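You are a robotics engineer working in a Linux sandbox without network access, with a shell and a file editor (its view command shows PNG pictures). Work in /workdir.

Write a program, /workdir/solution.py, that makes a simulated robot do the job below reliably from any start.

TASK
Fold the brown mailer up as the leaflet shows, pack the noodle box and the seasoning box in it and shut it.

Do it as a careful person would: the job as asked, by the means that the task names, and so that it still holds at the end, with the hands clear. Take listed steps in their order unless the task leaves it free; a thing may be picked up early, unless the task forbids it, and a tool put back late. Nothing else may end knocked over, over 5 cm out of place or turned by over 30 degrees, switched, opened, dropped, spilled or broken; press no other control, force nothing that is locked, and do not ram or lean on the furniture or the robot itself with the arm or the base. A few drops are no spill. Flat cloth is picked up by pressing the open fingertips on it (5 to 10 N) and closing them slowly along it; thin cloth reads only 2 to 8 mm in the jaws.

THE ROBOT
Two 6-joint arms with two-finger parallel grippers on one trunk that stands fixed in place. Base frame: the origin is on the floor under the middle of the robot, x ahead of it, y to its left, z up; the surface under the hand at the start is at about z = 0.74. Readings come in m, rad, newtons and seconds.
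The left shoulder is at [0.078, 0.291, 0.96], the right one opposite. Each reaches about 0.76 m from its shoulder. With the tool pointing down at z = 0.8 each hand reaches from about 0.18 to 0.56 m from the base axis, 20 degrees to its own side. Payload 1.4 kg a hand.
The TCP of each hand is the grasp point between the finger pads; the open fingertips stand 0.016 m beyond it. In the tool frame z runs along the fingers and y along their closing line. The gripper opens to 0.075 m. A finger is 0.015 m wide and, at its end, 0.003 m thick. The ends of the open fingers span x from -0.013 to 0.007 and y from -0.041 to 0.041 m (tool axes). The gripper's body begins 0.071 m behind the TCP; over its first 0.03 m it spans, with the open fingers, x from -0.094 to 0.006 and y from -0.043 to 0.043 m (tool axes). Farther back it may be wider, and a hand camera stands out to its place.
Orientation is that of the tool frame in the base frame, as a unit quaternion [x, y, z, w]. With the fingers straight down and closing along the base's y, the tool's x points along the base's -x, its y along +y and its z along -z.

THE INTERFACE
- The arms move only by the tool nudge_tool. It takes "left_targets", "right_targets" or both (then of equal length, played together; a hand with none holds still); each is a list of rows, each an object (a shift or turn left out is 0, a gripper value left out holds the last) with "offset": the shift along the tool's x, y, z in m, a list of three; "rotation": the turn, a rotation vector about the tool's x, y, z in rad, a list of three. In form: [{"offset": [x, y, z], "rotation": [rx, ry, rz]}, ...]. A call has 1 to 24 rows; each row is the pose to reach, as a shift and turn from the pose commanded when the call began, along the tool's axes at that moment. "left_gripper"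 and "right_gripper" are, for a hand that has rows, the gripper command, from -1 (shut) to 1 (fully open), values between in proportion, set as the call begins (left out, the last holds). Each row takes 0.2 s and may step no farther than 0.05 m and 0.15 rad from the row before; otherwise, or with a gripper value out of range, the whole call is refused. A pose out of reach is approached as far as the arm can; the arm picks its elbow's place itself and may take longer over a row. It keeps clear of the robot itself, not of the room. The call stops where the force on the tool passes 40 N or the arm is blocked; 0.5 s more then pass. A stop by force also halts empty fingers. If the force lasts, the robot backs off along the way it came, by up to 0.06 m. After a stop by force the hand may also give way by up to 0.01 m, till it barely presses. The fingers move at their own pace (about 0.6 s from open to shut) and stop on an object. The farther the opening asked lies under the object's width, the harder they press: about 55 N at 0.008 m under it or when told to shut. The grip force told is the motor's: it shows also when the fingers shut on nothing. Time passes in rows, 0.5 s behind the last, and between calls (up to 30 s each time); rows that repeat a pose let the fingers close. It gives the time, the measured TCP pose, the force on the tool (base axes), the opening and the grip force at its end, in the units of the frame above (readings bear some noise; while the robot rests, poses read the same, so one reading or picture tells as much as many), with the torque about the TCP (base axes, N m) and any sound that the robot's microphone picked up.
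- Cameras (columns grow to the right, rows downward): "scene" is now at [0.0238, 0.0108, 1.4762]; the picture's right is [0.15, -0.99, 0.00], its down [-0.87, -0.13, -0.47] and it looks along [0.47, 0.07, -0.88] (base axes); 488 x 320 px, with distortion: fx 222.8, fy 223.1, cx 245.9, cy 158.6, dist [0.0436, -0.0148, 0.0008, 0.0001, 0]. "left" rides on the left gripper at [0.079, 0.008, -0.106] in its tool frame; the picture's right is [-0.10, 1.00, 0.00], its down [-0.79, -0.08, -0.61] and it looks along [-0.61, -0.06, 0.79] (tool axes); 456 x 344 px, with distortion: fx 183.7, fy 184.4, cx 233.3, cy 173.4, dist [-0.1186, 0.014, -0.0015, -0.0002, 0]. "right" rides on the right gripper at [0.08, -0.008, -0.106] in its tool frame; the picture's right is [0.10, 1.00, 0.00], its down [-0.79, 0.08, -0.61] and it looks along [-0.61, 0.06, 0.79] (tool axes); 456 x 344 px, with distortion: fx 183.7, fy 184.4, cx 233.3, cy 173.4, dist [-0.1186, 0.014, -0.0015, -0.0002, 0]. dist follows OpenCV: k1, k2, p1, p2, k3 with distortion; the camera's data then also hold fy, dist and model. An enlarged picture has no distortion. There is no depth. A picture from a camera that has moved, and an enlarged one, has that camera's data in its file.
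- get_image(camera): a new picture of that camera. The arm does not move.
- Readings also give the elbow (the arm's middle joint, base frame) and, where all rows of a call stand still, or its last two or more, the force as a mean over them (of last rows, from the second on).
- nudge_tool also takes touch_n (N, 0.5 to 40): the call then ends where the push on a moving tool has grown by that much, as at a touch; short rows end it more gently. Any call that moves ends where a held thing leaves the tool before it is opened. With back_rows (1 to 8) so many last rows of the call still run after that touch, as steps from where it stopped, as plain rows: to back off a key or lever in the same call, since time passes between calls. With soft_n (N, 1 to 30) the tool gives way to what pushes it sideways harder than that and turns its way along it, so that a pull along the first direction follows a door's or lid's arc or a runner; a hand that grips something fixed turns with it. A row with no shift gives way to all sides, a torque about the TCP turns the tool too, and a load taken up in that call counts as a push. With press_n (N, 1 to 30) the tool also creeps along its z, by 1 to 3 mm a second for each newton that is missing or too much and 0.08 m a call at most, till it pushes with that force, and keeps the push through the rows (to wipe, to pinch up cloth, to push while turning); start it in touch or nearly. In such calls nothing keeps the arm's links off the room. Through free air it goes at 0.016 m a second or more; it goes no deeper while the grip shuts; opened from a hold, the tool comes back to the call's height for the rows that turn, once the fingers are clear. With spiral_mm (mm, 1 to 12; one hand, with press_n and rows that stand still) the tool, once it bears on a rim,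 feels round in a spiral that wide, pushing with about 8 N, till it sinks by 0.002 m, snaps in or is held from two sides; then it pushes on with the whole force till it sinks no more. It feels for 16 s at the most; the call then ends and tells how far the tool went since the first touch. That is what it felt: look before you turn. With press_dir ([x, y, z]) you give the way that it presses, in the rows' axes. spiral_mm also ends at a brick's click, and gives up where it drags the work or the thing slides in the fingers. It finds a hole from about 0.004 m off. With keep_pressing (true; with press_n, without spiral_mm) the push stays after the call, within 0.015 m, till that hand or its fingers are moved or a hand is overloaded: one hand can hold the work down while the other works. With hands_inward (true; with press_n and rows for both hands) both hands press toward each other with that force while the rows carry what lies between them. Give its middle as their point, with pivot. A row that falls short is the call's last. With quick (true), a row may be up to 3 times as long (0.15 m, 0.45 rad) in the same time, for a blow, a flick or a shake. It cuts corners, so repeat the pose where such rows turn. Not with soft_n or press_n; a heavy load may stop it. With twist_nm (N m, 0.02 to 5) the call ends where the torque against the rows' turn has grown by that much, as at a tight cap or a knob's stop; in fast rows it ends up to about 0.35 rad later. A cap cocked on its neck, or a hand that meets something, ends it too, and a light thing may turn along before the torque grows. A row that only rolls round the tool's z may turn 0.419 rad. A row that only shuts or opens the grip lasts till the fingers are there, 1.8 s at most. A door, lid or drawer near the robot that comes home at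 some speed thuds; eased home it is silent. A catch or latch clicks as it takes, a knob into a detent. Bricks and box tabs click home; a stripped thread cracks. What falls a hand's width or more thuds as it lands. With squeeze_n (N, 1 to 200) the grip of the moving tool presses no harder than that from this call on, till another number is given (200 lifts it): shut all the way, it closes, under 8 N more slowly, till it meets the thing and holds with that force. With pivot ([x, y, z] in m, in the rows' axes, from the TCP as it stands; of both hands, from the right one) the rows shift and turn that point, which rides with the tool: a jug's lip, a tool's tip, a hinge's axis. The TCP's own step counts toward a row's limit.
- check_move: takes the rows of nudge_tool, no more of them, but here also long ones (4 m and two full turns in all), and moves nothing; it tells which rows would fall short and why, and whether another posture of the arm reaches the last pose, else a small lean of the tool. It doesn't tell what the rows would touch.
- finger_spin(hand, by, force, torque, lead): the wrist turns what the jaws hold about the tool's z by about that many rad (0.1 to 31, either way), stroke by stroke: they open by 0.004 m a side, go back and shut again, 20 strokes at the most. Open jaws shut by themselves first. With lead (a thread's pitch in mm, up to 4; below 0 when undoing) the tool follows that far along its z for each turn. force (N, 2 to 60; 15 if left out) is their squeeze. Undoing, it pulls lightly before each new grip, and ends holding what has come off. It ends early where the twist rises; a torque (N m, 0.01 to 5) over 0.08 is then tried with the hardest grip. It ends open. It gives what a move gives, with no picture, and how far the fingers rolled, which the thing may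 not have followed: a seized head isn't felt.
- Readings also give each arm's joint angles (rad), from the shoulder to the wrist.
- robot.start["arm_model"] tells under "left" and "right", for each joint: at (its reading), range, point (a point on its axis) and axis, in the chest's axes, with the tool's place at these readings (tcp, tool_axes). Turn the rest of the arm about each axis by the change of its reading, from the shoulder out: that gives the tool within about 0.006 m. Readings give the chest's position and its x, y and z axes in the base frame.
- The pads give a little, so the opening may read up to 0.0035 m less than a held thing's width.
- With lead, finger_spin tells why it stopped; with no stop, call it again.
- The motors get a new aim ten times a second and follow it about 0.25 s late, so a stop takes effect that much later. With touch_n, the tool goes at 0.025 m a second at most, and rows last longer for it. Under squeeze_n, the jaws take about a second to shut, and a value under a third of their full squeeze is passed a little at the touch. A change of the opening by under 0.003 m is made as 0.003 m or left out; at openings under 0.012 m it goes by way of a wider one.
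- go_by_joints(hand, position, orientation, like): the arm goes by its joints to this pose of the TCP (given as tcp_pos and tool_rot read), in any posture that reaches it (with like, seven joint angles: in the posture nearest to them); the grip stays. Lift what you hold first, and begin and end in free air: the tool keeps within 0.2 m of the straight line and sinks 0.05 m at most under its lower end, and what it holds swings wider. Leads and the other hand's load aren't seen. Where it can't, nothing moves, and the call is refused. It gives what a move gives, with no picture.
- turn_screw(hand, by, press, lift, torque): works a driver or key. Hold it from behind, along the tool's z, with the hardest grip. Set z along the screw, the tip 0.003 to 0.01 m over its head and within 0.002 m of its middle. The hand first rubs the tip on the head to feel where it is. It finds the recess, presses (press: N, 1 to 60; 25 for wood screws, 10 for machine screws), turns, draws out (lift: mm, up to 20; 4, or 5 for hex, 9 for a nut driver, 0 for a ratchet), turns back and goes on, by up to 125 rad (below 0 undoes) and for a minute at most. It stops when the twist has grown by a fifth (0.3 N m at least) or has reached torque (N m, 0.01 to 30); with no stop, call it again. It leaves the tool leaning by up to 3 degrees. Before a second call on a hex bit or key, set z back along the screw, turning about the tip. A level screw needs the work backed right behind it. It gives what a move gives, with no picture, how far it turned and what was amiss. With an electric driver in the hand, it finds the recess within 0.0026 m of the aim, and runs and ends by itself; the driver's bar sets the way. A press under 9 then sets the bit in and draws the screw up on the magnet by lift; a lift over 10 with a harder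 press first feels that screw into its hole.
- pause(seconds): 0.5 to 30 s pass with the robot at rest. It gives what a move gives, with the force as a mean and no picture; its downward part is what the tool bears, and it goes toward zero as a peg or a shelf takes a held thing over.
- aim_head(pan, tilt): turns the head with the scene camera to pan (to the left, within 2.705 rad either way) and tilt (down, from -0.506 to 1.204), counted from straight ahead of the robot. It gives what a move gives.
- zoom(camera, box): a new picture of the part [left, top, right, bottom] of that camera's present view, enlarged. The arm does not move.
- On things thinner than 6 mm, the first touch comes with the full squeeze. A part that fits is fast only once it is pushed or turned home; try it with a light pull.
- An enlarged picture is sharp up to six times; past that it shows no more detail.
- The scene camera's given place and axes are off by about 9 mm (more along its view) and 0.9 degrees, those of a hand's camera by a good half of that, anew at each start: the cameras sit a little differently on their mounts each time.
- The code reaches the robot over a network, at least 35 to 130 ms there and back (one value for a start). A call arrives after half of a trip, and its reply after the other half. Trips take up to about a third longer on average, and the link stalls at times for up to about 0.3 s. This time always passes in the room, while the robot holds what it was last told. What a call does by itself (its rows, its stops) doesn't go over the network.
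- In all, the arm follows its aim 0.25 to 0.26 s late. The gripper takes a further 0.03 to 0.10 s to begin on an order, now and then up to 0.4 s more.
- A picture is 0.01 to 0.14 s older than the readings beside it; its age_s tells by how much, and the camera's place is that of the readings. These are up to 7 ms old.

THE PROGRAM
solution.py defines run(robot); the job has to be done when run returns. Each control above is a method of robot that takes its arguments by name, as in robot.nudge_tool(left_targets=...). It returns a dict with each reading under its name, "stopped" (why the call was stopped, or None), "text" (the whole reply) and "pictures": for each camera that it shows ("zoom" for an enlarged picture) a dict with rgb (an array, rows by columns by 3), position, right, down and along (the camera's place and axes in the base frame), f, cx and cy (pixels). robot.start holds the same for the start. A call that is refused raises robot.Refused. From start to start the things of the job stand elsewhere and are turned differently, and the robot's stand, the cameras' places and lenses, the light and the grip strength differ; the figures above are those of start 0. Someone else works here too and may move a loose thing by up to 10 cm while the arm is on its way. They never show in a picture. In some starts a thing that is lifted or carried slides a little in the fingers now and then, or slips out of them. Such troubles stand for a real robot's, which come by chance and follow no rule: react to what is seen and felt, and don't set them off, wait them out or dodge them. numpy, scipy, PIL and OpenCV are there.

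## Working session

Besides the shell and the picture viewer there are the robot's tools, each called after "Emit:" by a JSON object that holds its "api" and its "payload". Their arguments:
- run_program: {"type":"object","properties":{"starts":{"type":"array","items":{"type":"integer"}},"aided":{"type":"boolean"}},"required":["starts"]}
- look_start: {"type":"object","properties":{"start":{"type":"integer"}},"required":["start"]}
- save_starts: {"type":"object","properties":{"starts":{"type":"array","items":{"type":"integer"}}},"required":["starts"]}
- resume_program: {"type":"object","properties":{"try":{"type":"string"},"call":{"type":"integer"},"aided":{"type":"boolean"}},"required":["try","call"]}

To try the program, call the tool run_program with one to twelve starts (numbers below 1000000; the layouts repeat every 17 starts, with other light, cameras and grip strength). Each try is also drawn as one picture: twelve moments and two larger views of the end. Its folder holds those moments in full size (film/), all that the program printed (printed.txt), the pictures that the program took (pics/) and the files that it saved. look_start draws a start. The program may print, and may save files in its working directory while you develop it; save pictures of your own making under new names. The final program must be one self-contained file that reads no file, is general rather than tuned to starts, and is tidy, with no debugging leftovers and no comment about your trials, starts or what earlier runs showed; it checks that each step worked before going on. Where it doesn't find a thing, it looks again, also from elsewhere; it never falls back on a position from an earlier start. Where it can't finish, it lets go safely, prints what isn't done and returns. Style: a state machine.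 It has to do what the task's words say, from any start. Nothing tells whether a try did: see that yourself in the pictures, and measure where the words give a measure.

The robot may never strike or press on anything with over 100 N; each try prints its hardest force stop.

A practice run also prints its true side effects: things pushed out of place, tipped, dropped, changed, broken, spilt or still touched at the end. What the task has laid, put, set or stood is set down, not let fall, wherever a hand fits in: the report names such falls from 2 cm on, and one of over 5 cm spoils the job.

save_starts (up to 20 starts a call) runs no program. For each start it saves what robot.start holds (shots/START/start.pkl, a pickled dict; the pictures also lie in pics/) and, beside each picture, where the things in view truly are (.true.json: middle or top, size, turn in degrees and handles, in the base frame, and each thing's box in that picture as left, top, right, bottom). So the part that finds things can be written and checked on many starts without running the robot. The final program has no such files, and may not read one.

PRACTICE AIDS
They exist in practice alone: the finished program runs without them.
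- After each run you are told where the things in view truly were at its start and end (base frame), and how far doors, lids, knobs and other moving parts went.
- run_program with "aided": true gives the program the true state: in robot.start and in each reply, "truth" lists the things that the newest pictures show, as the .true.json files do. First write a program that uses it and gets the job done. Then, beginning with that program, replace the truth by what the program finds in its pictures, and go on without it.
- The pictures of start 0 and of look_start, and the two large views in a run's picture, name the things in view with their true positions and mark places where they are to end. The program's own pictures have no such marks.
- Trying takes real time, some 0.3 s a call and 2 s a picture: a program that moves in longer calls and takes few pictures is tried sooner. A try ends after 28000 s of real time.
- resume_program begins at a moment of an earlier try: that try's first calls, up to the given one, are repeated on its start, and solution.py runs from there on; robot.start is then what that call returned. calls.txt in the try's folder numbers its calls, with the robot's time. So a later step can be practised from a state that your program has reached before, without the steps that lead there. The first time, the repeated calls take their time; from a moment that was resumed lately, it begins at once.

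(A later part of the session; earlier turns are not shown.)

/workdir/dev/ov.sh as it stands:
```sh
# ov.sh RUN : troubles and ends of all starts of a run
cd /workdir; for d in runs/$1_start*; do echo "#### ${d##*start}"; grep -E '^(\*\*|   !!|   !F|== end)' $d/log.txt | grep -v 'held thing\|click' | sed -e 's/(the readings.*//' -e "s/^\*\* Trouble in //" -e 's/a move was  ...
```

Emit:
{"api": "run_program", "payload": {"starts": [103,106,111,112,118,121,122,124,130,131,133,134], "aided": true}}

```text
start 103: the program ran to its end; ended at 1423 s after 704 calls; force stops 1, the hardest at 46 N; side effects: none; picture: runs/062_start103/film.png
truly, at the start (base frame, m): brown mailer middle [0.476, -0.102, 0.741], turned -154.0 degrees; noodle box middle [0.371, 0.34, 0.751], turned 82.0 degrees; brown mailer inside top [0.478, -0.106, 0.743], turned -154.0 degrees; seasoning box middle [0.447, -0.473, 0.749], turned -58.0 degrees; brown mailer right inner wall middle [0.297, -0.19, 0.741], turned to 0.0 degrees (shut 90.0, open 0.0); brown mailer right wall top middle [0.328, -0.175, 0.741], turned to -0.0 degrees (shut 90.0, open 0.0); brown mailer right outer wall middle [0.359, -0.16, 0.741], turned to -0.0 degrees (shut 90.0, open 0.0); brown mailer right back ear middle [0.407, -0.236, 0.741], turned to 0.0 degrees (shut 90.0, open 0.0); brown mailer right lid wing middle [0.456, -0.313, 0.741], turned to 0.0 degrees (shut 90.0, open 0.0); brown mailer right front ear middle [0.328, -0.076, 0.741], turned to -0.0 degrees (shut 90.0, open 0.0); brown mailer back wall middle [0.516, -0.184, 0.741], turned to -0.0 degrees (shut 90.0, open 0.0); brown mailer lid middle [0.555, -0.263, 0.741], turned to -0.0 degrees (shut 90.0, open 0.0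); brown mailer front wall middle [0.436, -0.022, 0.741], turned to 0.0 degrees (shut 90.0, open 0.0); brown mailer tuck flap middle [0.593, -0.34, 0.741], turned to -0.0 degrees (shut 90.0, open 0.0); brown mailer left back ear middle [0.624, -0.129, 0.741], turned to 0.0 degrees (shut 90.0, open 0.0); brown mailer left outer wall middle [0.593, -0.045, 0.741], turned to -0.0 degrees (shut 90.0, open 0.0)
truly, at the end (base frame, m): brown mailer middle [0.353, 0.001, 0.741], turned -81.0 degrees; noodle box middle [0.364, 0.004, 0.754], turned -81.0 degrees; brown mailer inside top [0.357, 0.002, 0.743], turned -81.0 degrees; seasoning box middle [0.362, 0.002, 0.774], turned 99.0 degrees
truly, parts that move: brown mailer right inner wall turns from 90 (shut) to 0 (open) degrees: 0 at the start, 0 to 109.6 on the way, 75.9 at the end; brown mailer right wall top turns from 90 (shut) to 0 (open) degrees: -0 at the start, -0.1 to 99.2 on the way, 42.4 at the end; brown mailer right outer wall turns from 90 (shut) to 0 (open) degrees: -0 at the start, -0.4 to 90.5 on the way, 54.5 at the end; brown mailer right back ear turns from 90 (shut) to 0 (open) degrees: 0 at the start, -36.1 to 155.5 on the way, 93 at the end; brown mailer right lid wing turns from 90 (shut) to 0 (open) degrees: 0 at the start, 0 to 165.8 on the way, 98.2 at the end; brown mailer right front ear turns from 90 (shut) to 0 (open) degrees: -0 at the start, -50.9 to 160.3 on the way, 96 at the end; brown mailer back wall turns from 90 (shut) to 0 (open) degrees: -0 at the start, -0.1 to 148.8 on the way, 91.2 at the end; brown mailer lid turns from 90 (shut) to 0 (open) degrees: -0 at the start, -1.9 to 22 on the way, 8.8 at the end

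start 106: the program ran to its end; ended at 1622 s after 723 calls; force stops 0; side effects: none; picture: runs/062_start106/film.png
truly, at the start (base frame, m): brown mailer middle [0.534, 0.195, 0.741], turned 151.0 degrees; noodle box middle [0.497, 0.489, 0.751], turned -53.0 degrees; brown mailer inside top [0.532, 0.192, 0.743], turned 151.0 degrees; seasoning box middle [0.611, -0.274, 0.749], turned -111.0 degrees; brown mailer right inner wall middle [0.359, 0.291, 0.741], turned to -0.0 degrees (shut 90.0, open 0.0); brown mailer right wall top middle [0.389, 0.275, 0.741], turned to -0.0 degrees (shut 90.0, open 0.0); brown mailer right front ear middle [0.47, 0.332, 0.741], turned to -0.0 degrees (shut 90.0, open 0.0); brown mailer right outer wall middle [0.42, 0.258, 0.741], turned to -0.0 degrees (shut 90.0, open 0.0); brown mailer tuck flap middle [0.406, -0.037, 0.741], turned to -0.0 degrees (shut 90.0, open 0.0); brown mailer right back ear middle [0.384, 0.176, 0.741], turned to 0.0 degrees (shut 90.0, open 0.0)
truly, at the end (base frame, m): noodle box middle [0.396, 0.005, 0.754], turned -83.0 degrees; seasoning box middle [0.395, 0.002, 0.774], turned 97.0 degrees
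truly, parts that move: brown mailer right inner wall turns from 90 (shut) to 0 (open) degrees: -0 at the start, -0 to 108.4 on the way, 88.7 at the end; brown mailer right wall top turns from 90 (shut) to 0 (open) degrees: -0 at the start, -0.1 to 99.2 on the way, 90.6 at the end; brown mailer right front ear turns from 90 (shut) to 0 (open) degrees: -0 at the start, -27.9 to 160.3 on the way, 89.5 at the end; brown mailer right outer wall turns from 90 (shut) to 0 (open) degrees: -0 at the start, -0.5 to 90.5 on the way, 89.6 at the end; brown mailer tuck flap turns from 90 (shut) to 0 (open) degrees: -0 at the start, -0 to 118.6 on the way, 88.4 at the end; brown mailer right back ear turns from 90 (shut) to 0 (open) degrees: 0 at the start, -31.1 to 152.3 on the way, 89.5 at the end; brown mailer front wall turns from 90 (shut) to 0 (open) degrees: 0 at the start, 0 to 146.9 on the way, 89.3 at the end; brown mailer back wall turns from 90 (shut) to 0 (open) degrees: -0 at the start, -0.1 to 147.7 on the way, 91.1 at the end

start 111: the program ran to its end; ended at 1400 s after 656 calls; force stops 0; side effects: none; picture: runs/062_start111/film.png
truly, at the start (base frame, m): brown mailer middle [0.46, 0.088, 0.741], turned -150.0 degrees; noodle box middle [0.475, 0.331, 0.751], turned -151.0 degrees; brown mailer inside top [0.462, 0.084, 0.743], turned -150.0 degrees; seasoning box middle [0.428, -0.321, 0.749], turned -12.0 degrees; brown mailer front wall middle [0.415, 0.166, 0.741], turned to 0.0 degrees (shut 90.0, open 0.0); brown mailer right front ear middle [0.31, 0.105, 0.741], turned to -0.0 degrees (shut 90.0, open 0.0); brown mailer right back ear middle [0.399, -0.05, 0.741], turned to 0.0 degrees (shut 90.0, open 0.0); brown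 mailer right inner wall middle [0.287, -0.012, 0.741], turned to -0.0 degrees (shut 90.0, open 0.0); brown mailer right wall top middle [0.317, 0.006, 0.741], turned to -0.0 degrees (shut 90.0, open 0.0); brown mailer right outer wall middle [0.347, 0.023, 0.741], turned to -0.0 degrees (shut 90.0, open 0.0); brown mailer right lid wing middle [0.454, -0.123, 0.741], turned to 0.0 degrees (shut 90.0, open 0.0); brown mailer left front ear middle [0.52, 0.226, 0.741], turned to -0.0 degrees (shut 90.0, open 0.0); brown mailer back wall middle [0.505, 0.009, 0.741], turned to -0.0 degrees (shut 90.0, open 0.0); brown mailer left outer wall middle [0.572, 0.153, 0.741], turned to -0.0 degrees (shut 90.0, open 0.0); brown mailer lid middle [0.549, -0.068, 0.741], turned to -0.0 degrees (shut 90.0, open 0.0); brown mailer left wall top middle [0.603, 0.17, 0.741], turned to 0.0 degrees (shut 90.0, open 0.0)
truly, at the end (base frame, m): brown mailer middle [0.376, 0.0, 0.741], turned -87.0 degrees; noodle box middle [0.387, 0.0, 0.754], turned 94.0 degrees
truly, parts that move: brown mailer front wall turns from 90 (shut) to 0 (open) degrees: 0 at the start, 0 to 153 on the way, 89.2 at the end; brown mailer right front ear turns from 90 (shut) to 0 (open) degrees: -0 at the start, -52.2 to 159.9 on the way, 89.5 at the end; brown mailer right back ear turns from 90 (shut) to 0 (open) degrees: 0 at the start, -38.5 to 154.3 on the way, 89.5 at the end; brown mailer right inner wall turns from 90 (shut) to 0 (open) degrees: -0 at the start, -0.1 to 110.4 on the way, 90.8 at the end; brown mailer right wall top turns from 90 (shut) to 0 (open) degrees: -0 at the start, -0.1 to 99.4 on the way, 88.6 at the end; brown mailer right outer wall turns from 90 (shut) to 0 (open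) degrees: -0 at the start, -0 to 90.5 on the way, 89.6 at the end; brown mailer right lid wing turns from 90 (shut) to 0 (open) degrees: 0 at the start, 0 to 156.9 on the way, 93.6 at the end; brown mailer left front ear turns from 90 (shut) to 0 (open) degrees: -0 at the start, -52.2 to 159.4 on the way, 89.5 at the end

start 112: the program ran to its end; ended at 1347 s after 656 calls; force stops 0; side effects: none; picture: runs/062_start112/film.png
truly, at the start (base frame, m): brown mailer middle [0.329, 0.057, 0.741], turned -79.0 degrees; noodle box middle [0.385, 0.446, 0.751], turned 109.0 degrees; brown mailer inside top [0.333, 0.058, 0.743], turned -79.0 degrees; seasoning box middle [0.288, -0.23, 0.749], turned 1.0 degrees; brown mailer right front ear middle [0.266, -0.079, 0.741], turned to -0.0 degrees (shut 90.0, open 0.0); brown mailer right outer wall middle [0.355, -0.07, 0.741], turned to -0.0 degrees (shut 90.0, open 0.0); brown mailer front wall middle [0.241, 0.039, 0.741], turned to 0.0 degrees (shut 90.0, open 0.0); brown mailer right wall top middle [0.362, -0.104, 0.741], turned to 0.0 degrees (shut 90.0, open 0.0); brown mailer right inner wall middle [0.369, -0.138, 0.741], turned to 0.0 degrees (shut 90.0, open 0.0); brown mailer right back ear middle [0.441, -0.044, 0.741], turned to 0.0 degrees (shut 90.0, open 0.0); brown mailer back wall middle [0.418, 0.075, 0.741], turned to -0.0 degrees (shut 90.0, open 0.0); brown mailer left front ear middle [0.218, 0.158, 0.741], turned to -0.0 degrees (shut 90.0, open 0.0); brown mailer left outer wall middle [0.303, 0.184, 0.741], turned to -0.0 degrees (shut 90.0, open 0.0); brown mailer right lid wing middle [0.528, -0.015, 0.741], turned to 0.0 degrees (shut 90.0, open 0.0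); brown mailer left wall top middle [0.296, 0.219, 0.741], turned to 0.0 degrees (shut 90.0, open 0.0); brown mailer left inner wall middle [0.289, 0.252, 0.741], turned to 0.0 degrees (shut 90.0, open 0.0)
truly, at the end (base frame, m): brown mailer middle [0.36, 0.005, 0.741], turned -88.0 degrees; noodle box middle [0.372, 0.004, 0.754], turned 92.0 degrees
truly, parts that move: brown mailer right front ear turns from 90 (shut) to 0 (open) degrees: -0 at the start, -59.8 to 160.3 on the way, 89.5 at the end; brown mailer right outer wall turns from 90 (shut) to 0 (open) degrees: -0 at the start, -0 to 90.5 on the way, 89.6 at the end; brown mailer front wall turns from 90 (shut) to 0 (open) degrees: 0 at the start, -0.1 to 155.3 on the way, 89.2 at the end; brown mailer right wall top turns from 90 (shut) to 0 (open) degrees: 0 at the start, -0.1 to 99 on the way, 88.7 at the end; brown mailer right inner wall turns from 90 (shut) to 0 (open) degrees: 0 at the start, -0.1 to 109.6 on the way, 90.6 at the end; brown mailer right back ear turns from 90 (shut) to 0 (open) degrees: 0 at the start, -34.8 to 155.8 on the way, 89.5 at the end; brown mailer back wall turns from 90 (shut) to 0 (open) degrees: -0 at the start, -0.1 to 148.5 on the way, 91.2 at the end; brown mailer left front ear turns from 90 (shut) to 0 (open) degrees: -0 at the start, -59.8 to 160.7 on the way, 89.5 at the end

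start 118: the program ran to its end; ended at 1516 s after 745 calls; force stops 0; side effects: none; picture: runs/062_start118/film.png
truly, at the start (base frame, m): brown mailer middle [0.438, -0.155, 0.741], turned 30.0 degrees; noodle box middle [0.441, 0.278, 0.751], turned 29.0 degrees; brown mailer inside top [0.436, -0.152, 0.743], turned 30.0 degrees; seasoning box middle [0.449, -0.402, 0.749], turned -143.0 degrees; brown mailer left wall top middle [0.295, -0.238, 0.741], turned to -0.0 degrees (shut 90.0, open 0.0); brown mailer left outer wall middle [0.325, -0.22, 0.741], turned to -0.0 degrees (shut 90.0, open 0.0); brown mailer left inner wall middle [0.265, -0.255, 0.741], turned to -0.0 degrees (shut 90.0, open 0.0); brown mailer left front ear middle [0.378, -0.293, 0.741], turned to -0.0 degrees (shut 90.0, open 0.0); brown mailer left back ear middle [0.288, -0.139, 0.741], turned to 0.0 degrees (shut 90.0, open 0.0); brown mailer front wall middle [0.483, -0.233, 0.741], turned to 0.0 degrees (shut 90.0, open 0.0); brown mailer back wall middle [0.392, -0.077, 0.741], turned to -0.0 degrees (shut 90.0, open 0.0); brown mailer left lid wing middle [0.252, -0.055, 0.741], turned to 0.0 degrees (shut 90.0, open 0.0); brown mailer lid middle [0.348, 0.0, 0.741], turned to -0.0 degrees (shut 90.0, open 0.0); brown mailer right outer wall middle [0.55, -0.09, 0.741], turned to -0.0 degrees (shut 90.0, open 0.0); brown mailer right front ear middle [0.587, -0.172, 0.741], turned to -0.0 degrees (shut 90.0, open 0.0); brown mailer right back ear middle [0.498, -0.017, 0.741], turned to 0.0 degrees (shut 90.0, open 0.0)
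truly, at the end (base frame, m): brown mailer middle [0.373, -0.02, 0.741], turned -87.0 degrees; noodle box middle [0.386, -0.02, 0.754], turned -87.0 degrees
truly, parts that move: brown mailer left wall top turns from 90 (shut) to 0 (open) degrees: -0 at the start, -0.1 to 99.5 on the way, 88.9 at the end; brown mailer left outer wall turns from 90 (shut) to 0 (open) degrees: -0 at the start, -0 to 90.5 on the way, 89.6 at the end; brown mailer left inner wall turns from 90 (shut) to 0 (open) degrees: -0 at the start, -0.1 to 109.5 on the way, 90.5 at the end; brown mailer left front ear turns from 90 (shut) to 0 (open) degrees: -0 at the start, -61.5 to 160 on the way, 89.5 at the end; brown mailer left back ear turns from 90 (shut) to 0 (open) degrees: 0 at the start, -34.7 to 150.7 on the way, 89.5 at the end; brown mailer front wall turns from 90 (shut) to 0 (open) degrees: 0 at the start, 0 to 155.8 on the way, 89.2 at the end; brown mailer back wall turns from 90 (shut) to 0 (open) degrees: -0 at the start, -0.1 to 148.5 on the way, 91.2 at the end; brown mailer left lid wing turns from 90 (shut) to 0 (open) degrees: 0 at the start, 0 to 156.4 on the way, 93.1 at the end

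start 121: the program ran to its end; ended at 1459 s after 745 calls; force stops 2, the hardest at 43 N; side effects: none; picture: runs/062_start121/film.png
truly, at the start (base frame, m): brown mailer middle [0.455, 0.065, 0.741], turned -50.0 degrees; noodle box middle [0.437, 0.374, 0.751], turned -117.0 degrees; brown mailer inside top [0.458, 0.067, 0.743], turned -50.0 degrees; seasoning box middle [0.37, -0.158, 0.749], turned 110.0 degrees; brown mailer left inner wall middle [0.328, 0.218, 0.741], turned to 0.0 degrees (shut 90.0, open 0.0); brown mailer left wall top middle [0.35, 0.192, 0.741], turned to 0.0 degrees (shut 90.0, open 0.0); brown mailer left lid wing middle [0.523, 0.265, 0.741], turned to 0.0 degrees (shut 90.0, open 0.0); brown mailer left back ear middle [0.446, 0.215, 0.741], turned to 0.0 degrees (shut 90.0, open 0.0); brown mailer right front ear middle [0.464, -0.086, 0.741], turned to -0.0 degrees (shut 90.0, open 0.0); brown mailer left outer wall middle [0.372, 0.165, 0.741], turned to -0.0 degrees (shut 90.0, open 0.0)
truly, at the end (base frame, m): brown mailer middle [0.378, -0.006, 0.741], turned -81.0 degrees; noodle box middle [0.392, -0.004, 0.754], turned 99.0 degrees; brown mailer inside top [0.382, -0.005, 0.743], turned -81.0 degrees; seasoning box middle [0.391, -0.003, 0.774], turned -81.0 degrees
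truly, parts that move: brown mailer left inner wall turns from 90 (shut) to 0 (open) degrees: 0 at the start, -0.1 to 110.5 on the way, 90.8 at the end; brown mailer left wall top turns from 90 (shut) to 0 (open) degrees: 0 at the start, -0.1 to 99.2 on the way, 88.5 at the end; brown mailer left lid wing turns from 90 (shut) to 0 (open) degrees: 0 at the start, 0 to 155.7 on the way, 92.8 at the end; brown mailer left back ear turns from 90 (shut) to 0 (open) degrees: 0 at the start, -27.9 to 151.1 on the way, 89.5 at the end; brown mailer right front ear turns from 90 (shut) to 0 (open) degrees: -0 at the start, -30.1 to 159.7 on the way, 95.6 at the end; brown mailer left outer wall turns from 90 (shut) to 0 (open) degrees: -0 at the start, -0 to 90.5 on the way, 89.6 at the end; brown mailer back wall turns from 90 (shut) to 0 (open) degrees: -0 at the start, -0.1 to 147 on the way, 91.2 at the end; brown mailer lid turns from 90 (shut) to 0 (open) degrees: -0 at the start, -1.2 to 22.3 on the way, 9.2 at the end

start 122: the program ran to its end; ended at 103 s after 71 calls; force stops 0; side effects: none; picture: runs/062_start122/film.png
truly, at the start (base frame, m): brown mailer middle [0.329, -0.082, 0.741], turned -34.0 degrees; noodle box middle [0.351, 0.305, 0.751], turned -41.0 degrees; brown mailer inside top [0.332, -0.079, 0.743], turned -34.0 degrees; seasoning box middle [0.267, -0.331, 0.749], turned -11.0 degrees; brown mailer left back ear middle [0.279, 0.06, 0.741], turned to 0.0 degrees (shut 90.0, open 0.0); brown mailer right front ear middle [0.38, -0.224, 0.741], turned to -0.0 degrees (shut 90.0, open 0.0); brown mailer left outer wall middle [0.222, -0.009, 0.741], turned to -0.0 degrees (shut 90.0, open 0.0); brown mailer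 left wall top middle [0.193, 0.01, 0.741], turned to -0.0 degrees (shut 90.0, open 0.0); brown mailer left inner wall middle [0.165, 0.03, 0.741], turned to -0.0 degrees (shut 90.0, open 0.0); brown mailer left lid wing middle [0.339, 0.129, 0.741], turned to 0.0 degrees (shut 90.0, open 0.0); brown mailer back wall middle [0.38, -0.007, 0.741], turned to -0.0 degrees (shut 90.0, open 0.0); brown mailer right outer wall middle [0.437, -0.155, 0.741], turned to -0.0 degrees (shut 90.0, open 0.0); brown mailer front wall middle [0.279, -0.157, 0.741], turned to 0.0 degrees (shut 90.0, open 0.0); brown mailer right wall top middle [0.466, -0.175, 0.741], turned to 0.0 degrees (shut 90.0, open 0.0); brown mailer right inner wall middle [0.494, -0.194, 0.741], turned to 0.0 degrees (shut 90.0, open 0.0); brown mailer left front ear middle [0.179, -0.088, 0.741], turned to -0.0 degrees (shut 90.0, open 0.0)
truly, at the end (base frame, m): brown mailer middle [0.329, -0.082, 0.741], turned -34.0 degrees; noodle box middle [0.357, 0.47, 0.751], turned -1.0 degrees; brown mailer inside top [0.332, -0.079, 0.743], turned -34.0 degrees; seasoning box middle [0.267, -0.331, 0.749], turned -11.0 degrees
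truly, parts that move: brown mailer left back ear turns from 90 (shut) to 0 (open) degrees: 0 at the start, 0 to 0 on the way, 0 at the end; brown mailer right front ear turns from 90 (shut) to 0 (open) degrees: -0 at the start, -0 to -0 on the way, -0 at the end; brown mailer left outer wall turns from 90 (shut) to 0 (open) degrees: -0 at the start, -0 to -0 on the way, -0 at the end; brown mailer left wall top turns from 90 (shut) to 0 (open) degrees: -0 at the start, -0 to -0 on the way, -0 at the end; brown mailer left inner wall turns from 90 (shut) to 0 (open) degrees: -0 at the start, -0 to -0 on the way, -0 at the end; brown mailer left lid wing turns from 90 (shut) to 0 (open) degrees: 0 at the start, 0 to 0 on the way, 0 at the end; brown mailer back wall turns from 90 (shut) to 0 (open) degrees: -0 at the start, -0 to -0 on the way, -0 at the end; brown mailer right outer wall turns from 90 (shut) to 0 (open) degrees: -0 at the start, -0 to -0 on the way, -0 at the end

start 124: the program ran to its end; ended at 1377 s after 694 calls; force stops 1, the hardest at 40 N; side effects: none; picture: runs/062_start124/film.png
truly, at the start (base frame, m): brown mailer middle [0.448, 0.194, 0.741], turned -31.0 degrees; noodle box middle [0.287, 0.537, 0.751], turned 59.0 degrees; brown mailer inside top [0.45, 0.197, 0.743], turned -31.0 degrees; seasoning box middle [0.421, -0.107, 0.749], turned -138.0 degrees; brown mailer left back ear middle [0.39, 0.332, 0.741], turned to 0.0 degrees (shut 90.0, open 0.0); brown mailer left lid wing middle [0.446, 0.405, 0.741], turned to 0.0 degrees (shut 90.0, open 0.0); brown mailer left inner wall middle [0.277, 0.296, 0.741], turned to 0.0 degrees (shut 90.0, open 0.0); brown mailer left wall top middle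 [0.307, 0.278, 0.741], turned to 0.0 degrees (shut 90.0, open 0.0); brown mailer left outer wall middle [0.337, 0.26, 0.741], turned to -0.0 degrees (shut 90.0, open 0.0); brown mailer back wall middle [0.495, 0.271, 0.741], turned to -0.0 degrees (shut 90.0, open 0.0); brown mailer lid middle [0.54, 0.348, 0.741], turned to -0.0 degrees (shut 90.0, open 0.0); brown mailer left front ear middle [0.298, 0.179, 0.741], turned to -0.0 degrees (shut 90.0, open 0.0); brown mailer tuck flap middle [0.584, 0.421, 0.741], turned to -0.0 degrees (shut 90.0, open 0.0); brown mailer front wall middle [0.402, 0.116, 0.741], turned to 0.0 degrees (shut 90.0, open 0.0); brown mailer right lid wing middle [0.635, 0.291, 0.741], turned to 0.0 degrees (shut 90.0, open 0.0); brown mailer right back ear middle [0.598, 0.208, 0.741], turned to 0.0 degrees (shut 90.0, open 0.0)
truly, at the end (base frame, m): brown mailer middle [0.457, -0.184, 0.741], turned -92.0 degrees; noodle box middle [0.472, -0.186, 0.754], turned -92.0 degrees; brown mailer inside top [0.461, -0.184, 0.743], turned -92.0 degrees; seasoning box middle [0.47, -0.185, 0.774], turned -93.0 degrees; brown mailer right wall top middle [0.452, -0.319, 0.795], turned to 49.7 degrees (shut 90.0, open 0.0); brown mailer right inner wall middle [0.453, -0.288, 0.804], turned to 67.7 degrees (shut 90.0, open 0.0); brown mailer right front ear middle [0.421, -0.275, 0.771], turned to 95.7 degrees (shut 90.0, open 0.0); brown mailer right outer wall middle [0.453, -0.301, 0.767], turned to 53.2 degrees (shut 90.0, open 0.0)
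truly, parts that move: brown mailer left back ear turns from 90 (shut) to 0 (open) degrees: 0 at the start, -30.6 to 151.9 on the way, 89.5 at the end; brown mailer left lid wing turns from 90 (shut) to 0 (open) degrees: 0 at the start, -0.1 to 157.7 on the way, 81.2 at the end; brown mailer left inner wall turns from 90 (shut) to 0 (open) degrees: 0 at the start, 0 to 109.6 on the way, 91.3 at the end; brown mailer left wall top turns from 90 (shut) to 0 (open) degrees: 0 at the start, -0.1 to 99.1 on the way, 88 at the end; brown mailer left outer wall turns from 90 (shut) to 0 (open) degrees: -0 at the start, -0 to 90.6 on the way, 89.6 at the end; brown mailer back wall turns from 90 (shut) to 0 (open) degrees: -0 at the start, -0.1 to 147.6 on the way, 88 at the end; brown mailer lid turns from 90 (shut) to 0 (open) degrees: -0 at the start, -1.2 to 21.8 on the way, 5.7 at the end; brown mailer left front ear turns from 90 (shut) to 0 (open) degrees: -0 at the start, -47 to 161.1 on the way, 89.5 at the end

start 130: the program ran to its end; ended at 1326 s after 624 calls; force stops 0; side effects: none; picture: runs/062_start130/film.png
truly, at the start (base frame, m): brown mailer middle [0.34, -0.002, 0.741], turned -139.0 degrees; noodle box middle [0.36, 0.34, 0.751], turned 31.0 degrees; brown mailer inside top [0.342, -0.005, 0.743], turned -139.0 degrees; seasoning box middle [0.369, -0.495, 0.749], turned -111.0 degrees; brown mailer front wall middle [0.281, 0.066, 0.741], turned to 0.0 degrees (shut 90.0, open 0.0); brown mailer right back ear middle [0.307, -0.149, 0.741], turned to 0.0 degrees (shut 90.0, open 0.0); brown mailer right outer wall middle [0.242, -0.087, 0.741], turned to -0.0 degrees (shut 90.0, open 0.0); brown mailer right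 front ear middle [0.19, -0.014, 0.741], turned to -0.0 degrees (shut 90.0, open 0.0); brown mailer right wall top middle [0.215, -0.11, 0.741], turned to -0.0 degrees (shut 90.0, open 0.0); brown mailer left front ear middle [0.373, 0.144, 0.741], turned to -0.0 degrees (shut 90.0, open 0.0); brown mailer right lid wing middle [0.374, -0.211, 0.741], turned to 0.0 degrees (shut 90.0, open 0.0); brown mailer right inner wall middle [0.189, -0.132, 0.741], turned to 0.0 degrees (shut 90.0, open 0.0); brown mailer back wall middle [0.399, -0.071, 0.741], turned to -0.0 degrees (shut 90.0, open 0.0); brown mailer left outer wall middle [0.438, 0.083, 0.741], turned to -0.0 degrees (shut 90.0, open 0.0); brown mailer lid middle [0.457, -0.138, 0.741], turned to -0.0 degrees (shut 90.0, open 0.0); brown mailer left wall top middle [0.465, 0.106, 0.741], turned to 0.0 degrees (shut 90.0, open 0.0)
truly, at the end (base frame, m): brown mailer middle [0.363, -0.001, 0.741], turned -87.0 degrees; noodle box middle [0.374, -0.002, 0.754], turned -87.0 degrees
truly, parts that move: brown mailer front wall turns from 90 (shut) to 0 (open) degrees: 0 at the start, 0 to 153.7 on the way, 89.2 at the end; brown mailer right back ear turns from 90 (shut) to 0 (open) degrees: 0 at the start, -34.5 to 152.7 on the way, 89.5 at the end; brown mailer right outer wall turns from 90 (shut) to 0 (open) degrees: -0 at the start, -0 to 90.6 on the way, 89.6 at the end; brown mailer right front ear turns from 90 (shut) to 0 (open) degrees: -0 at the start, -54.5 to 161.9 on the way, 89.5 at the end; brown mailer right wall top turns from 90 (shut) to 0 (open) degrees: -0 at the start, -0 to 99.2 on the way, 88.5 at the end; brown mailer left front ear turns from 90 (shut) to 0 (open) degrees: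 -0 at the start, -54.5 to 160 on the way, 89.5 at the end; brown mailer right lid wing turns from 90 (shut) to 0 (open) degrees: 0 at the start, 0 to 157 on the way, 93.7 at the end; brown mailer right inner wall turns from 90 (shut) to 0 (open) degrees: 0 at the start, 0 to 110.2 on the way, 90.9 at the end

start 131: the program ran to its end; ended at 1559 s after 797 calls; force stops 5, the hardest at 43 N; side effects: none; picture: runs/062_start131/film.png
truly, at the start (base frame, m): brown mailer middle [0.476, 0.233, 0.741], turned -131.0 degrees; noodle box middle [0.433, 0.597, 0.751], turned 112.0 degrees; brown mailer inside top [0.479, 0.23, 0.743], turned -131.0 degrees; seasoning box middle [0.683, -0.126, 0.749], turned -28.0 degrees; brown mailer right front ear middle [0.329, 0.2, 0.741], turned to -0.0 degrees (shut 90.0, open 0.0); brown mailer front wall middle [0.408, 0.292, 0.741], turned to 0.0 degrees (shut 90.0, open 0.0); brown mailer right outer wall middle [0.39, 0.135, 0.741], turned to -0.0 degrees (shut 90.0, open 0.0); brown mailer right wall top middle [0.367, 0.109, 0.741], turned to -0.0 degrees (shut 90.0, open 0.0); brown mailer right inner wall middle [0.344, 0.083, 0.741], turned to 0.0 degrees (shut 90.0, open 0.0); brown mailer left front ear middle [0.489, 0.382, 0.741], turned to -0.0 degrees (shut 90.0, open 0.0); brown mailer right back ear middle [0.462, 0.083, 0.741], turned to 0.0 degrees (shut 90.0, open 0.0); brown mailer left outer wall middle [0.561, 0.33, 0.741], turned to -0.0 degrees (shut 90.0, open 0.0); brown mailer back wall middle [0.544, 0.173, 0.741], turned to -0.0 degrees (shut 90.0, open 0.0); brown mailer left wall top middle [0.584, 0.356, 0.741], turned to 0.0 degrees (shut 90.0, open 0.0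); brown mailer left inner wall middle [0.607, 0.382, 0.741], turned to 0.0 degrees (shut 90.0, open 0.0); brown mailer left back ear middle [0.623, 0.265, 0.741], turned to 0.0 degrees (shut 90.0, open 0.0)
truly, at the end (base frame, m): brown mailer middle [0.392, -0.002, 0.741], turned -83.0 degrees; noodle box middle [0.403, 0.0, 0.754], turned 97.0 degrees; brown mailer inside top [0.396, -0.002, 0.743], turned -83.0 degrees; seasoning box middle [0.402, -0.001, 0.774], turned 97.0 degrees
truly, parts that move: brown mailer right front ear turns from 90 (shut) to 0 (open) degrees: -0 at the start, -27.9 to 161.1 on the way, 96.5 at the end; brown mailer front wall turns from 90 (shut) to 0 (open) degrees: 0 at the start, 0 to 147 on the way, 90.6 at the end; brown mailer right outer wall turns from 90 (shut) to 0 (open) degrees: -0 at the start, -0.6 to 90.6 on the way, 54.7 at the end; brown mailer right wall top turns from 90 (shut) to 0 (open) degrees: -0 at the start, -0.1 to 98.9 on the way, 42.6 at the end; brown mailer right inner wall turns from 90 (shut) to 0 (open) degrees: 0 at the start, 0 to 110.5 on the way, 75.6 at the end; brown mailer left front ear turns from 90 (shut) to 0 (open) degrees: -0 at the start, -27.9 to 159.8 on the way, 89.5 at the end; brown mailer right back ear turns from 90 (shut) to 0 (open) degrees: 0 at the start, -29 to 151.2 on the way, 87.8 at the end; brown mailer left outer wall turns from 90 (shut) to 0 (open) degrees: -0 at the start, -0 to 90.6 on the way, 89.6 at the end

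start 133: the program ran to its end; ended at 1285 s after 583 calls; force stops 0; side effects: none; picture: runs/062_start133/film.png
truly, at the start (base frame, m): brown mailer middle [0.418, 0.219, 0.741], turned 57.0 degrees; noodle box middle [0.36, 0.563, 0.751], turned -179.0 degrees; brown mailer inside top [0.414, 0.221, 0.743], turned 57.0 degrees; seasoning box middle [0.478, -0.186, 0.749], turned -96.0 degrees; brown mailer back wall middle [0.342, 0.269, 0.741], turned to -0.0 degrees (shut 90.0, open 0.0); brown mailer lid middle [0.268, 0.318, 0.741], turned to -0.0 degrees (shut 90.0, open 0.0); brown mailer right lid wing middle [0.328, 0.41, 0.741], turned to 0.0 degrees (shut 90.0, open 0.0); brown mailer left lid wing middle [0.207, 0.226, 0.741], turned to 0.0 degrees (shut 90.0, open 0.0); brown mailer right back ear middle [0.41, 0.369, 0.741], turned to 0.0 degrees (shut 90.0, open 0.0); brown mailer left back ear middle [0.277, 0.167, 0.741], turned to 0.0 degrees (shut 90.0, open 0.0); brown mailer tuck flap middle [0.197, 0.365, 0.741], turned to -0.0 degrees (shut 90.0, open 0.0); brown mailer right outer wall middle [0.489, 0.327, 0.741], turned to -0.0 degrees (shut 90.0, open 0.0); brown mailer left outer wall middle [0.346, 0.11, 0.741], turned to -0.0 degrees (shut 90.0, open 0.0); brown mailer right wall top middle [0.509, 0.356, 0.741], turned to 0.0 degrees (shut 90.0, open 0.0); brown mailer left wall top middle [0.327, 0.081, 0.741], turned to 0.0 degrees (shut 90.0, open 0.0); brown mailer front wall middle [0.493, 0.169, 0.741], turned to 0.0 degrees (shut 90.0, open 0.0)
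truly, at the end (base frame, m): brown mailer middle [0.377, 0.005, 0.741], turned -87.0 degrees; noodle box middle [0.387, 0.007, 0.754], turned 93.0 degrees; brown mailer inside top [0.381, 0.005, 0.743], turned -87.0 degrees; seasoning box middle [0.385, 0.006, 0.774], turned -87.0 degrees
truly, parts that move: brown mailer back wall turns from 90 (shut) to 0 (open) degrees: -0 at the start, -0.1 to 149.5 on the way, 90.2 at the end; brown mailer lid turns from 90 (shut) to 0 (open) degrees: -0 at the start, -2.4 to 11.1 on the way, -0.5 at the end; brown mailer right lid wing turns from 90 (shut) to 0 (open) degrees: 0 at the start, 0 to 155.8 on the way, 92.9 at the end; brown mailer left lid wing turns from 90 (shut) to 0 (open) degrees: 0 at the start, 0 to 156.6 on the way, 93.6 at the end; brown mailer right back ear turns from 90 (shut) to 0 (open) degrees: 0 at the start, -38.9 to 156.6 on the way, 89.5 at the end; brown mailer left back ear turns from 90 (shut) to 0 (open) degrees: 0 at the start, -38.9 to 152.6 on the way, 89.5 at the end; brown mailer tuck flap turns from 90 (shut) to 0 (open) degrees: -0 at the start, -0 to 52.7 on the way, 21.4 at the end; brown mailer right outer wall turns from 90 (shut) to 0 (open) degrees: -0 at the start, -0 to 90.6 on the way, 89.6 at the end

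start 134: the program ran to its end; ended at 1338 s after 628 calls; force stops 0; side effects: none; picture: runs/062_start134/film.png
truly, at the start (base frame, m): brown mailer middle [0.419, 0.039, 0.741], turned -131.0 degrees; noodle box middle [0.43, 0.383, 0.751], turned 126.0 degrees; brown mailer inside top [0.422, 0.037, 0.743], turned -131.0 degrees; seasoning box middle [0.374, -0.356, 0.749], turned 142.0 degrees; brown mailer right wall top middle [0.311, -0.086, 0.741], turned to 0.0 degrees (shut 90.0, open 0.0); brown mailer right inner wall middle [0.289, -0.112, 0.741], turned to 0.0 degrees (shut 90.0, open 0.0); brown mailer right outer wall middle [0.334, -0.059, 0.741], turned to -0.0 degrees (shut 90.0, open 0.0); brown mailer right back ear middle [0.407, -0.111, 0.741], turned to 0.0 degrees (shut 90.0, open 0.0); brown mailer right front ear middle [0.272, 0.006, 0.741], turned to -0.0 degrees (shut 90.0, open 0.0); brown mailer front wall middle [0.35, 0.098, 0.741], turned to 0.0 degrees (shut 90.0, open 0.0); brown mailer left front ear middle [0.43, 0.189, 0.741], turned to -0.0 degrees (shut 90.0, open 0.0); brown mailer right lid wing middle [0.483, -0.162, 0.741], turned to 0.0 degrees (shut 90.0, open 0.0); brown mailer back wall middle [0.488, -0.02, 0.741], turned to -0.0 degrees (shut 90.0, open 0.0); brown mailer left outer wall middle [0.504, 0.138, 0.741], turned to -0.0 degrees (shut 90.0, open 0.0); brown mailer lid middle [0.555, -0.078, 0.741], turned to -0.0 degrees (shut 90.0, open 0.0); brown mailer left wall top middle [0.526, 0.164, 0.741], turned to 0.0 degrees (shut 90.0, open 0.0)
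truly, at the end (base frame, m): brown mailer middle [0.366, -0.007, 0.741], turned -89.0 degrees; noodle box middle [0.377, -0.004, 0.754], turned 91.0 degrees; brown mailer inside top [0.37, -0.007, 0.743], turned -89.0 degrees; seasoning box middle [0.375, -0.007, 0.774], turned -89.0 degrees
truly, parts that move: brown mailer right wall top turns from 90 (shut) to 0 (open) degrees: 0 at the start, -0.1 to 99.2 on the way, 88.8 at the end; brown mailer right inner wall turns from 90 (shut) to 0 (open) degrees: 0 at the start, 0 to 109.1 on the way, 90.6 at the end; brown mailer right outer wall turns from 90 (shut) to 0 (open) degrees: -0 at the start, -0 to 90.6 on the way, 89.6 at the end; brown mailer right back ear turns from 90 (shut) to 0 (open) degrees: 0 at the start, -40 to 158.7 on the way, 89.5 at the end; brown mailer right front ear turns from 90 (shut) to 0 (open) degrees: -0 at the start, -40.5 to 161.8 on the way, 89.5 at the end; brown mailer front wall turns from 90 (shut) to 0 (open) degrees: 0 at the start, 0 to 149.9 on the way, 90.4 at the end; brown mailer left front ear turns from 90 (shut) to 0 (open) degrees: -0 at the start, -40.5 to 157.8 on the way, 89.5 at the end; brown mailer right lid wing turns from 90 (shut) to 0 (open) degrees: 0 at the start, 0 to 158.2 on the way, 94.6 at the end
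```

```bash
cd /workdir; cp -r src dev/src_062; bash dev/ov.sh 062 | cut -c1-190; for d in runs/062_start*; do echo -n "${d##*start}: "; grep -E '^#' $d/log.txt | tail -1 | cut -c1-200; done
```

```text
#### 103
'fold the right side': the side wall's tabs have not gone home
   !F #675 right [-0.2, -10.1, 31.0]
   !! #676 stopped in row 3 (right hand): the force on the tool passed its limit at 46 N 
'shut the lid': stopped in row 3 (right hand): the force on the tool passed its limit at 46 N 
'shut the lid': no hand can turn the mailer
'shut the lid': no hand can turn the mailer
** Not done: shut the lid
== end cpu 99
#### 106
'shut the lid': the lid does not stay shut
'shut the lid': the lid does not stay shut
'shut the lid': the lid does not stay shut
** Not done: shut the lid
== end cpu 96
#### 111
** The mailer is folded, packed and shut.
== end cpu 79
#### 112
   !! #481 right hand row 15 (row 15: the arm would meet the robot's body; short by 0.008 m and 0.105 rad)
** The mailer is folded, packed and shut.
== end cpu 87
#### 118
'make room': the noodle box is no longer where it was
'fold the right ears': the ears do not stay square
** The mailer is folded, packed and shut.
== end cpu 77
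#### 121
   !! #298 stopped in row 2 (left hand): the force on the tool passed its limit at 40 N 
'fold the right side': the side wall's tabs have not gone home
'shut the lid': the mailer does not look as it should
   !F #722 right [-0.2, -10.1, 31.6]
   !! #723 stopped in row 4 (right hand): the force on the tool passed its limit at 43 N 
'shut the lid': stopped in row 4 (right hand): the force on the tool passed its limit at 43 N 
'shut the lid': the mailer does not look as it should
** Not done: shut the lid
== end cpu 80
#### 122
'make room': there is no room to set the seasoning box aside
'make room': there is no room to set the seasoning box aside
'make room': there is no room to set the seasoning box aside
** Not done: make room
== end cpu 16
#### 124
   !! #363 left hand row 13 (row 13: the arm would meet the robot's body; short by 0.005 m and 0.052 rad)
'fold the right side': the side wall's tabs have not gone home
'pack the seasoning box': the mailer is no longer where it was
   !F #628 right [1.3, -6.9, 29.5]
   !F #629 right [1.4, -8.0, 33.6]
   !! #630 stopped in row 2 (right hand): the force on the tool passed its limit at 40 N 
'shut the lid': stopped in row 2 (right hand): the force on the tool passed its limit at 40 N 
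** While letting go: the mailer is not to be seen
** While letting go: the mailer is not to be seen
'shut the lid': the lid does not look as it should
** While letting go: the mailer is not to be seen
** While letting go: the mailer is not to be seen
'shut the lid': the lid does not look as it should
** While letting go: the mailer does not look as it should
** While letting go: the mailer is not to be seen
** Not done: shut the lid
== end cpu 100
#### 130
   !! #517 left hand row 13 (row 13: the arm would meet the robot's body; short by 0.006 m and 0.087 rad)
** The mailer is folded, packed and shut.
== end cpu 90
#### 131
   !! #125 stopped in row 2 (left hand): the force on the tool passed its limit at 40 N 
'slide the blank': stopped in row 2 (left hand): the force on the tool passed its limit at 40 N 
   !! #127 stopped in row 1 (left hand): the force on the tool passed its limit at 40 N 
   !! #128 stopped in row 1 (left hand): the force on the tool passed its limit at 40 N 
** While letting go: stopped in row 1 (left hand): the force on the tool passed its limit at 40 N 
   !! #146 stopped in row 3 (left hand): the force on the tool passed its limit at 40 N 
'slide the blank': stopped in row 3 (left hand): the force on the tool passed its limit at 40 N 
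   !! #403 left hand row 14 (row 14: the arm would meet the robot's body; short by 0.006 m and 0.07 rad)
'fold the right side': the side wall's tabs have not gone home
   !! #668 the left forearm leant on something, up to 5 N
   !! #669 the left forearm leant on something, up to 5 N
'shut the lid': the mailer does not look as it should
   !! #776 stopped in row 4 (right hand): the force on the tool passed its limit at 43 N 
'shut the lid': stopped in row 4 (right hand): the force on the tool passed its limit at 43 N 
'shut the lid': no hand can turn the mailer
** Not done: shut the lid
== end cpu 95
#### 133
'fold the left ears': the left arm finds no free way
'fold the left ears': the left arm finds no free way
   !! #522 left hand row 13 (row 13: the arm would meet the robot's body; short by 0.009 m and 0.122 rad)
'shut the lid': the right arm finds no free way
'shut the lid': the right arm finds no free way
'shut the lid': the right arm finds no free way
** Not done: shut the lid
== end cpu 202
#### 134
   !! #425 left hand row 13 (row 13: the arm would meet the robot's body; short by 0.011 m and 0.14 rad)
   !! #489 right hand row 13 (row 13: the arm would meet the robot's body; short by 0.003 m and 0.035 rad)
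'shut the lid': the right arm finds no free way
'shut the lid': the right arm finds no free way
'shut the lid': the right arm finds no free way
** Not done: shut the lid
== end cpu 157
103: #675 1377s tuck (42, 117) w37 slid 0.3 lead [-18.   0.  -9.] r [-38.2  -0.5 144.2] P[ -7.   1. -19.] w38 M[363, 5, 741] y-83.0 t0 N[375, 7, 754] y-84 t0 S[373, 5, 774] y96 t0 Lw=94 Lid=22 Rbe=93 Rw=99
106: #714 1585s let go l [-69.2  85.2  39.3] P[-5. -2.  4.] w1 M[384, -1, 741] y-83.0 t0 N[396, 5, 754] y-83 t0 S[395, 2, 774] y97 t0 Lw=94 Lid=91 Rw=92 T=88
111: #647 1362s let go l [-66.4  71.   38.3] P[-4. -1.  4.] w0 M[376, 0, 741] y-87.0 t0 N[387, 0, 754] y94 t0 S[386, -1, 774] y93 t0 Lw=94 Lid=91 Rw=94 T=88
112: #647 1309s let go l [-67.1  69.6  39.6] P[-4. -1.  3.] w0 M[360, 5, 741] y-88.0 t0 N[372, 4, 754] y92 t0 S[371, 3, 774] y92 t0 Lw=94 Lid=91 Rw=94 T=88
118: #738 1480s let go l [-67.9  75.5  40.4] P[-2. -1.  2.] w0 M[373, -20, 741] y-87.0 t0 N[386, -20, 754] y-87 t0 S[383, -21, 774] y-87 t0 Lw=93 Lid=91 Rw=94 T=88
121: #722 1425s tuck (42, 117) w37 slid 0.1 lead [-25.  -4. -15.] r [-40.4   0.7 143.7] P[ -6.  -2. -19.] w39 M[388, -1, 741] y-84.0 t0 N[403, 0, 754] y96 t0 S[402, 1, 774] y-84 t0 Lw=93 Lid=22 Rfe=97 Ri=1
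122: 124: #629 1294s lid 89 r [-62.4  -9.1  99.8] P[-12.   2. -40.] w56 M[298, 1, 757] y-80.0 t16 N[315, 2, 765] y-80 t16 S[318, 5, 785] y-80 t16 Lw=81 Lid=19 Rbe=97 Rw=95 T=137
130: #615 1288s let go l [-65.2  76.7  37.6] P[-4. -1.  4.] w0 M[363, -1, 741] y-87.0 t0 N[374, -2, 754] y-87 t0 S[372, -4, 774] y93 t0 Lw=92 Lid=91 Rw=94 T=88
131: #775 1525s tuck (42, 117) w37 slid 0.1 lead [-25.  -2. -15.] r [-40.3  -0.7 144.3] P[ -7.  -0. -20.] w38 M[400, 1, 741] y-86.0 t0 N[413, 2, 754] y94 t0 S[411, 1, 774] y94 t0 Lw=93 Lid=22 Rfe=98 Ri=107
133: #547 1141s held l [-60.6  51.  103.2] P[ 0. -1.  3.] w18 M[377, 5, 742] y-87.0 t0 N[387, 7, 754] y93 t0 S[385, 6, 774] y-87 t0 Lw=157
134: #592 1202s held l [-61.5  50.9 103.8] P[ 2. -3.  1.] w18 M[366, -7, 742] y-89.0 t0 N[377, -4, 754] y91 t0 S[375, -7, 774] y-89 t0 Lw=153 Lid=4
```

```bash
cd /workdir; cat dev/st.sh; bash dev/st.sh 062_103 fold_right_side | cut -c1-200; echo; bash dev/st.sh 062_103 fold_right_side1 | cut -c1-200
```

```text
# st.sh RUN_START STATE [drop regex]: the log of one attempt at a state
cd /workdir; awk -v s="checkpoint $2 call" 'index($0,"== checkpoint")==1{p=index($0,s)>0} p' runs/${1/_/_start}/log.txt | grep -v "anchor\|pan,\|held thing\|${3:-zzzz}" | sed -e 's/[NS]\[[^]]*\] y[-0-9]* t[0-9]* //g' -e 's/ [LR]w=9[0-9]//g' -e 's/ t0 / /' -e 's/  */ /g' -e 's/\[ /[/g' -e 's/\. / /g' -e 's/\.\]/]/g' -e 's/\(y-\?[0-9]*\)\.0/\1/' -e 's/, 74[12]\]/]/' -e 's/ [0-9]*s / /' -e 's/ T=2[0-9]$//' -e 's/(the readings.*//' | cut -c1-170
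== checkpoint fold_right_side call 364 t 771 M[367, 9] y-90 
 look#365 0.94 n323 off[9 -2] 0.3 
 look#367 0.96 n259 off[9 -2] 0.3 
#369 pinch 2.6 l [-27.9 -62.4 41.1] P[3 1 -5] w3 M[366, 9] y-90 Lfe=95 Rbe=93 Rfe=96
 look#371 0.94 n229 off[9 -2] 0.4 B=89/88 Rfe=96/96 Rbe=94/93
#373 tilted l [-34.9 -59.7 46.3] P[2 -0 1] w3 M[366, 12, 749] y-89 t5 Lfe=95 Lo=5 Rfe=96
#375 beside 12.0 r [241.2 -37.6 12.1] P[-2 0 -1] w0 M[366, 12, 749] y-89 t5 Lfe=95 Lo=5 Rfe=96
#376 under r [210.3 -40.5 5.4] P[1 1 2] w0 M[366, 12, 749] y-89 t5 Lfe=95 Lo=5 Rfe=96
#378 raised r [123.1 -40.8 56.1] P[-4 2 -6] w0 M[366, 10] y-89 Lfe=95 Rbe=93 Rfe=96 Ro=65
#379 bend ('outer', 1) 96 short 0.9 r [96.7 -38.6 50.8] P[-2 0 0] w0 M[366, 10] y-89 Lfe=95 Rbe=93 Rfe=96
#380 held r [96.8 -38.5 50.5] P[-2 0 1] w0 M[366, 10] y-89 Lfe=95 Rbe=93 Rfe=96
 look#384 0.95 n232 off[9 -2] 0.1 Ro=48/50 Rt=2/0 Ri=1/1
#387 top 35 r [96.7 -14.6 68.2] P[-1 0 -2] w44 M[366, 9] y-89 Lfe=95 Rbe=94 Rfe=96 Ri=12 Rt=26
#388 top 65 r [87.5 -14.2 58.2] P[0 0 -3] w44 M[366, 9] y-89 Lfe=95 Rbe=94 Rfe=96 Ri=12 Rt=57
#389 top 92 r [86.5 -14 44.3] P[-4 1 -5] w44 M[366, 9] y-89 Lfe=95 Rbe=94 Rfe=96 Ri=10
#390 close 41 r [84 -12.9 41.8] P[-6 2 -7] w42 M[366, 9] y-89 Lfe=95 Rbe=94 Rfe=96 Ri=13 Rt=99
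#392 close 37 r [82.8 -13.3 37 ] P[-3 -0 -2] w36 M[366, 9] y-89 Lfe=95 Rbe=94 Rfe=95 Ri=32 Rt=99
#394 close 33 r [82.9 -14.8 33.5] P[-4 3 -3] w32 M[366, 9] y-89 Lfe=95 Rfe=94 Ri=44 Rt=99
#396 close 29 r [83.8 -14.7 28.9] P[-5 8 -11] w30 M[366, 9] y-89 Lfe=95 Ri=52 Rt=99
#397 rock 0 r [86.9 -12.3 27.1] P[-5 10 -18] w23 M[366, 9] y-89 Lfe=95 Ri=62 Rt=97
#398 rock 8 r [90.2 -10.5 25.9] P[-9 15 -29] w21 M[366, 9] y-89 Lfe=95 Ri=66 Rt=96
#399 rock -2 r [86.8 -10.9 25.3] P[-1 1 -1] w22 M[366, 9] y-89 Lfe=95 Ri=73
#400 rock 8 r [92.7 -9.6 25.2] P[-8 12 -23] w15 M[366, 9] y-89 Lfe=95 Ri=94 Rt=76
#401 rock -2 r [90 -10.7 24.6] P[-1 -1 1] w16 M[367, 9] y-89 Lfe=95 Ri=98 Rt=73
#402 rock 8 r [94.5 -9.2 24.6] P[-8 14 -27] w12 M[367, 9] y-89 Lfe=95 Ri=108 Rt=70
#403 rock -2 r [93.7 -10.1 23.5] P[-2 1 -2] w9 M[367, 9] y-89 Lfe=95 Ri=109 Rt=72
#404 rock 8 r [95.8 -8.9 24 ] P[-7 12 -23] w12 M[367, 8] y-89 Lfe=95 Ri=110 Rt=69
#405 rock -2 r [95.1 -10.6 23.3] P[-2 -1 2] w9 M[367, 8] y-89 B=87 Lfe=95 Ri=109 Rt=71
 look#411 0.91 n217 off[9 -1] -0.3 Rfe=94/90 Rbe=93/90 Ro=89/90 Rt=88/69 Ri=90/109
#411 rolled r [615 -206.7 231.5] P[-1 0 4] w29 M[366, 7] y-89 B=87 Lfe=95 Ri=109 Rt=69
#415 seat 10 [-1.1 1.2 12.4] r [91.8 -2.4 66.6] P[1 2 -13] w0 M[366, 7] y-89 B=87 Lfe=95 Ri=108 Rt=70
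#416 seat 22 [-4.5 0.9 24.5] r [95.5 -1.8 65.6] P[1 0 -25] w0 M[366, 7] y-89 B=87 Lfe=95 Ri=108 Rt=70
#418 let go r [90.3 -23.1 115.3] P[2 -4 5] w0 M[366, 7] y-89 B=87 Lfe=95 Ri=108 Rt=70
 look#426 0.93 n314 off[8 -1] -0.3 Rfe=94/90 Rbe=93/90 Ro=89/90 Rt=86/70 Ri=90/108
** Trouble in 'fold the right side': the side wall's tabs have not gone home
 look#427 0.94 n318 off[9 -1] -0.2 B=88/87 Rfe=94/90 Rbe=93/90 Ro=89/90 Rt=84/70 Ri=90/108
 look#428 0.94 n319 off[9 -1] -0.2 B=88/87 Rfe=94/90 Rbe=93/90 Ro=89/90 Rt=82/70 Ri=90/108

== checkpoint fold_right_side1 call 428 t 890 M[366, 7] y-89 
 look#429 0.93 n312 off[8 -1] -0.3 Rfe=94/90 Rbe=94/90 Rt=82/70 Ri=90/108
 look#431 0.91 n246 off[8 -2] -0.2 Rfe=94/90 Rbe=94/90 Rt=82/70 Ri=90/108
#433 pinch 2.6 l [-27.3 -61.6 40.5] P[3 1 -4] w3 M[365, 7] y-89 B=87 Lfe=95 Ri=108 Rt=70
#438 seat 10 [-1.5 -0.4 12.8] r [93.3 -2.7 66.7] P[0 1 -12] w0 M[365, 6] y-89 B=87 Lfe=95 Ri=107 Rt=70
#439 seat 22 [-4 0.1 24.6] r [96.1 -2.8 65 ] P[0 0 -24] w0 M[365, 6] y-89 B=87 Lfe=95 Ri=106 Rt=71
#441 let go r [89.2 -21.9 116.6] P[1 -4 5] w0 M[365, 6] y-89 B=87 Lfe=95 Ri=107 Rt=70
 look#447 0.93 n316 off[9 -2] 0.1 Rfe=94/90 Rbe=94/90 Ro=89/90 Rt=79/70 Ri=90/107
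```

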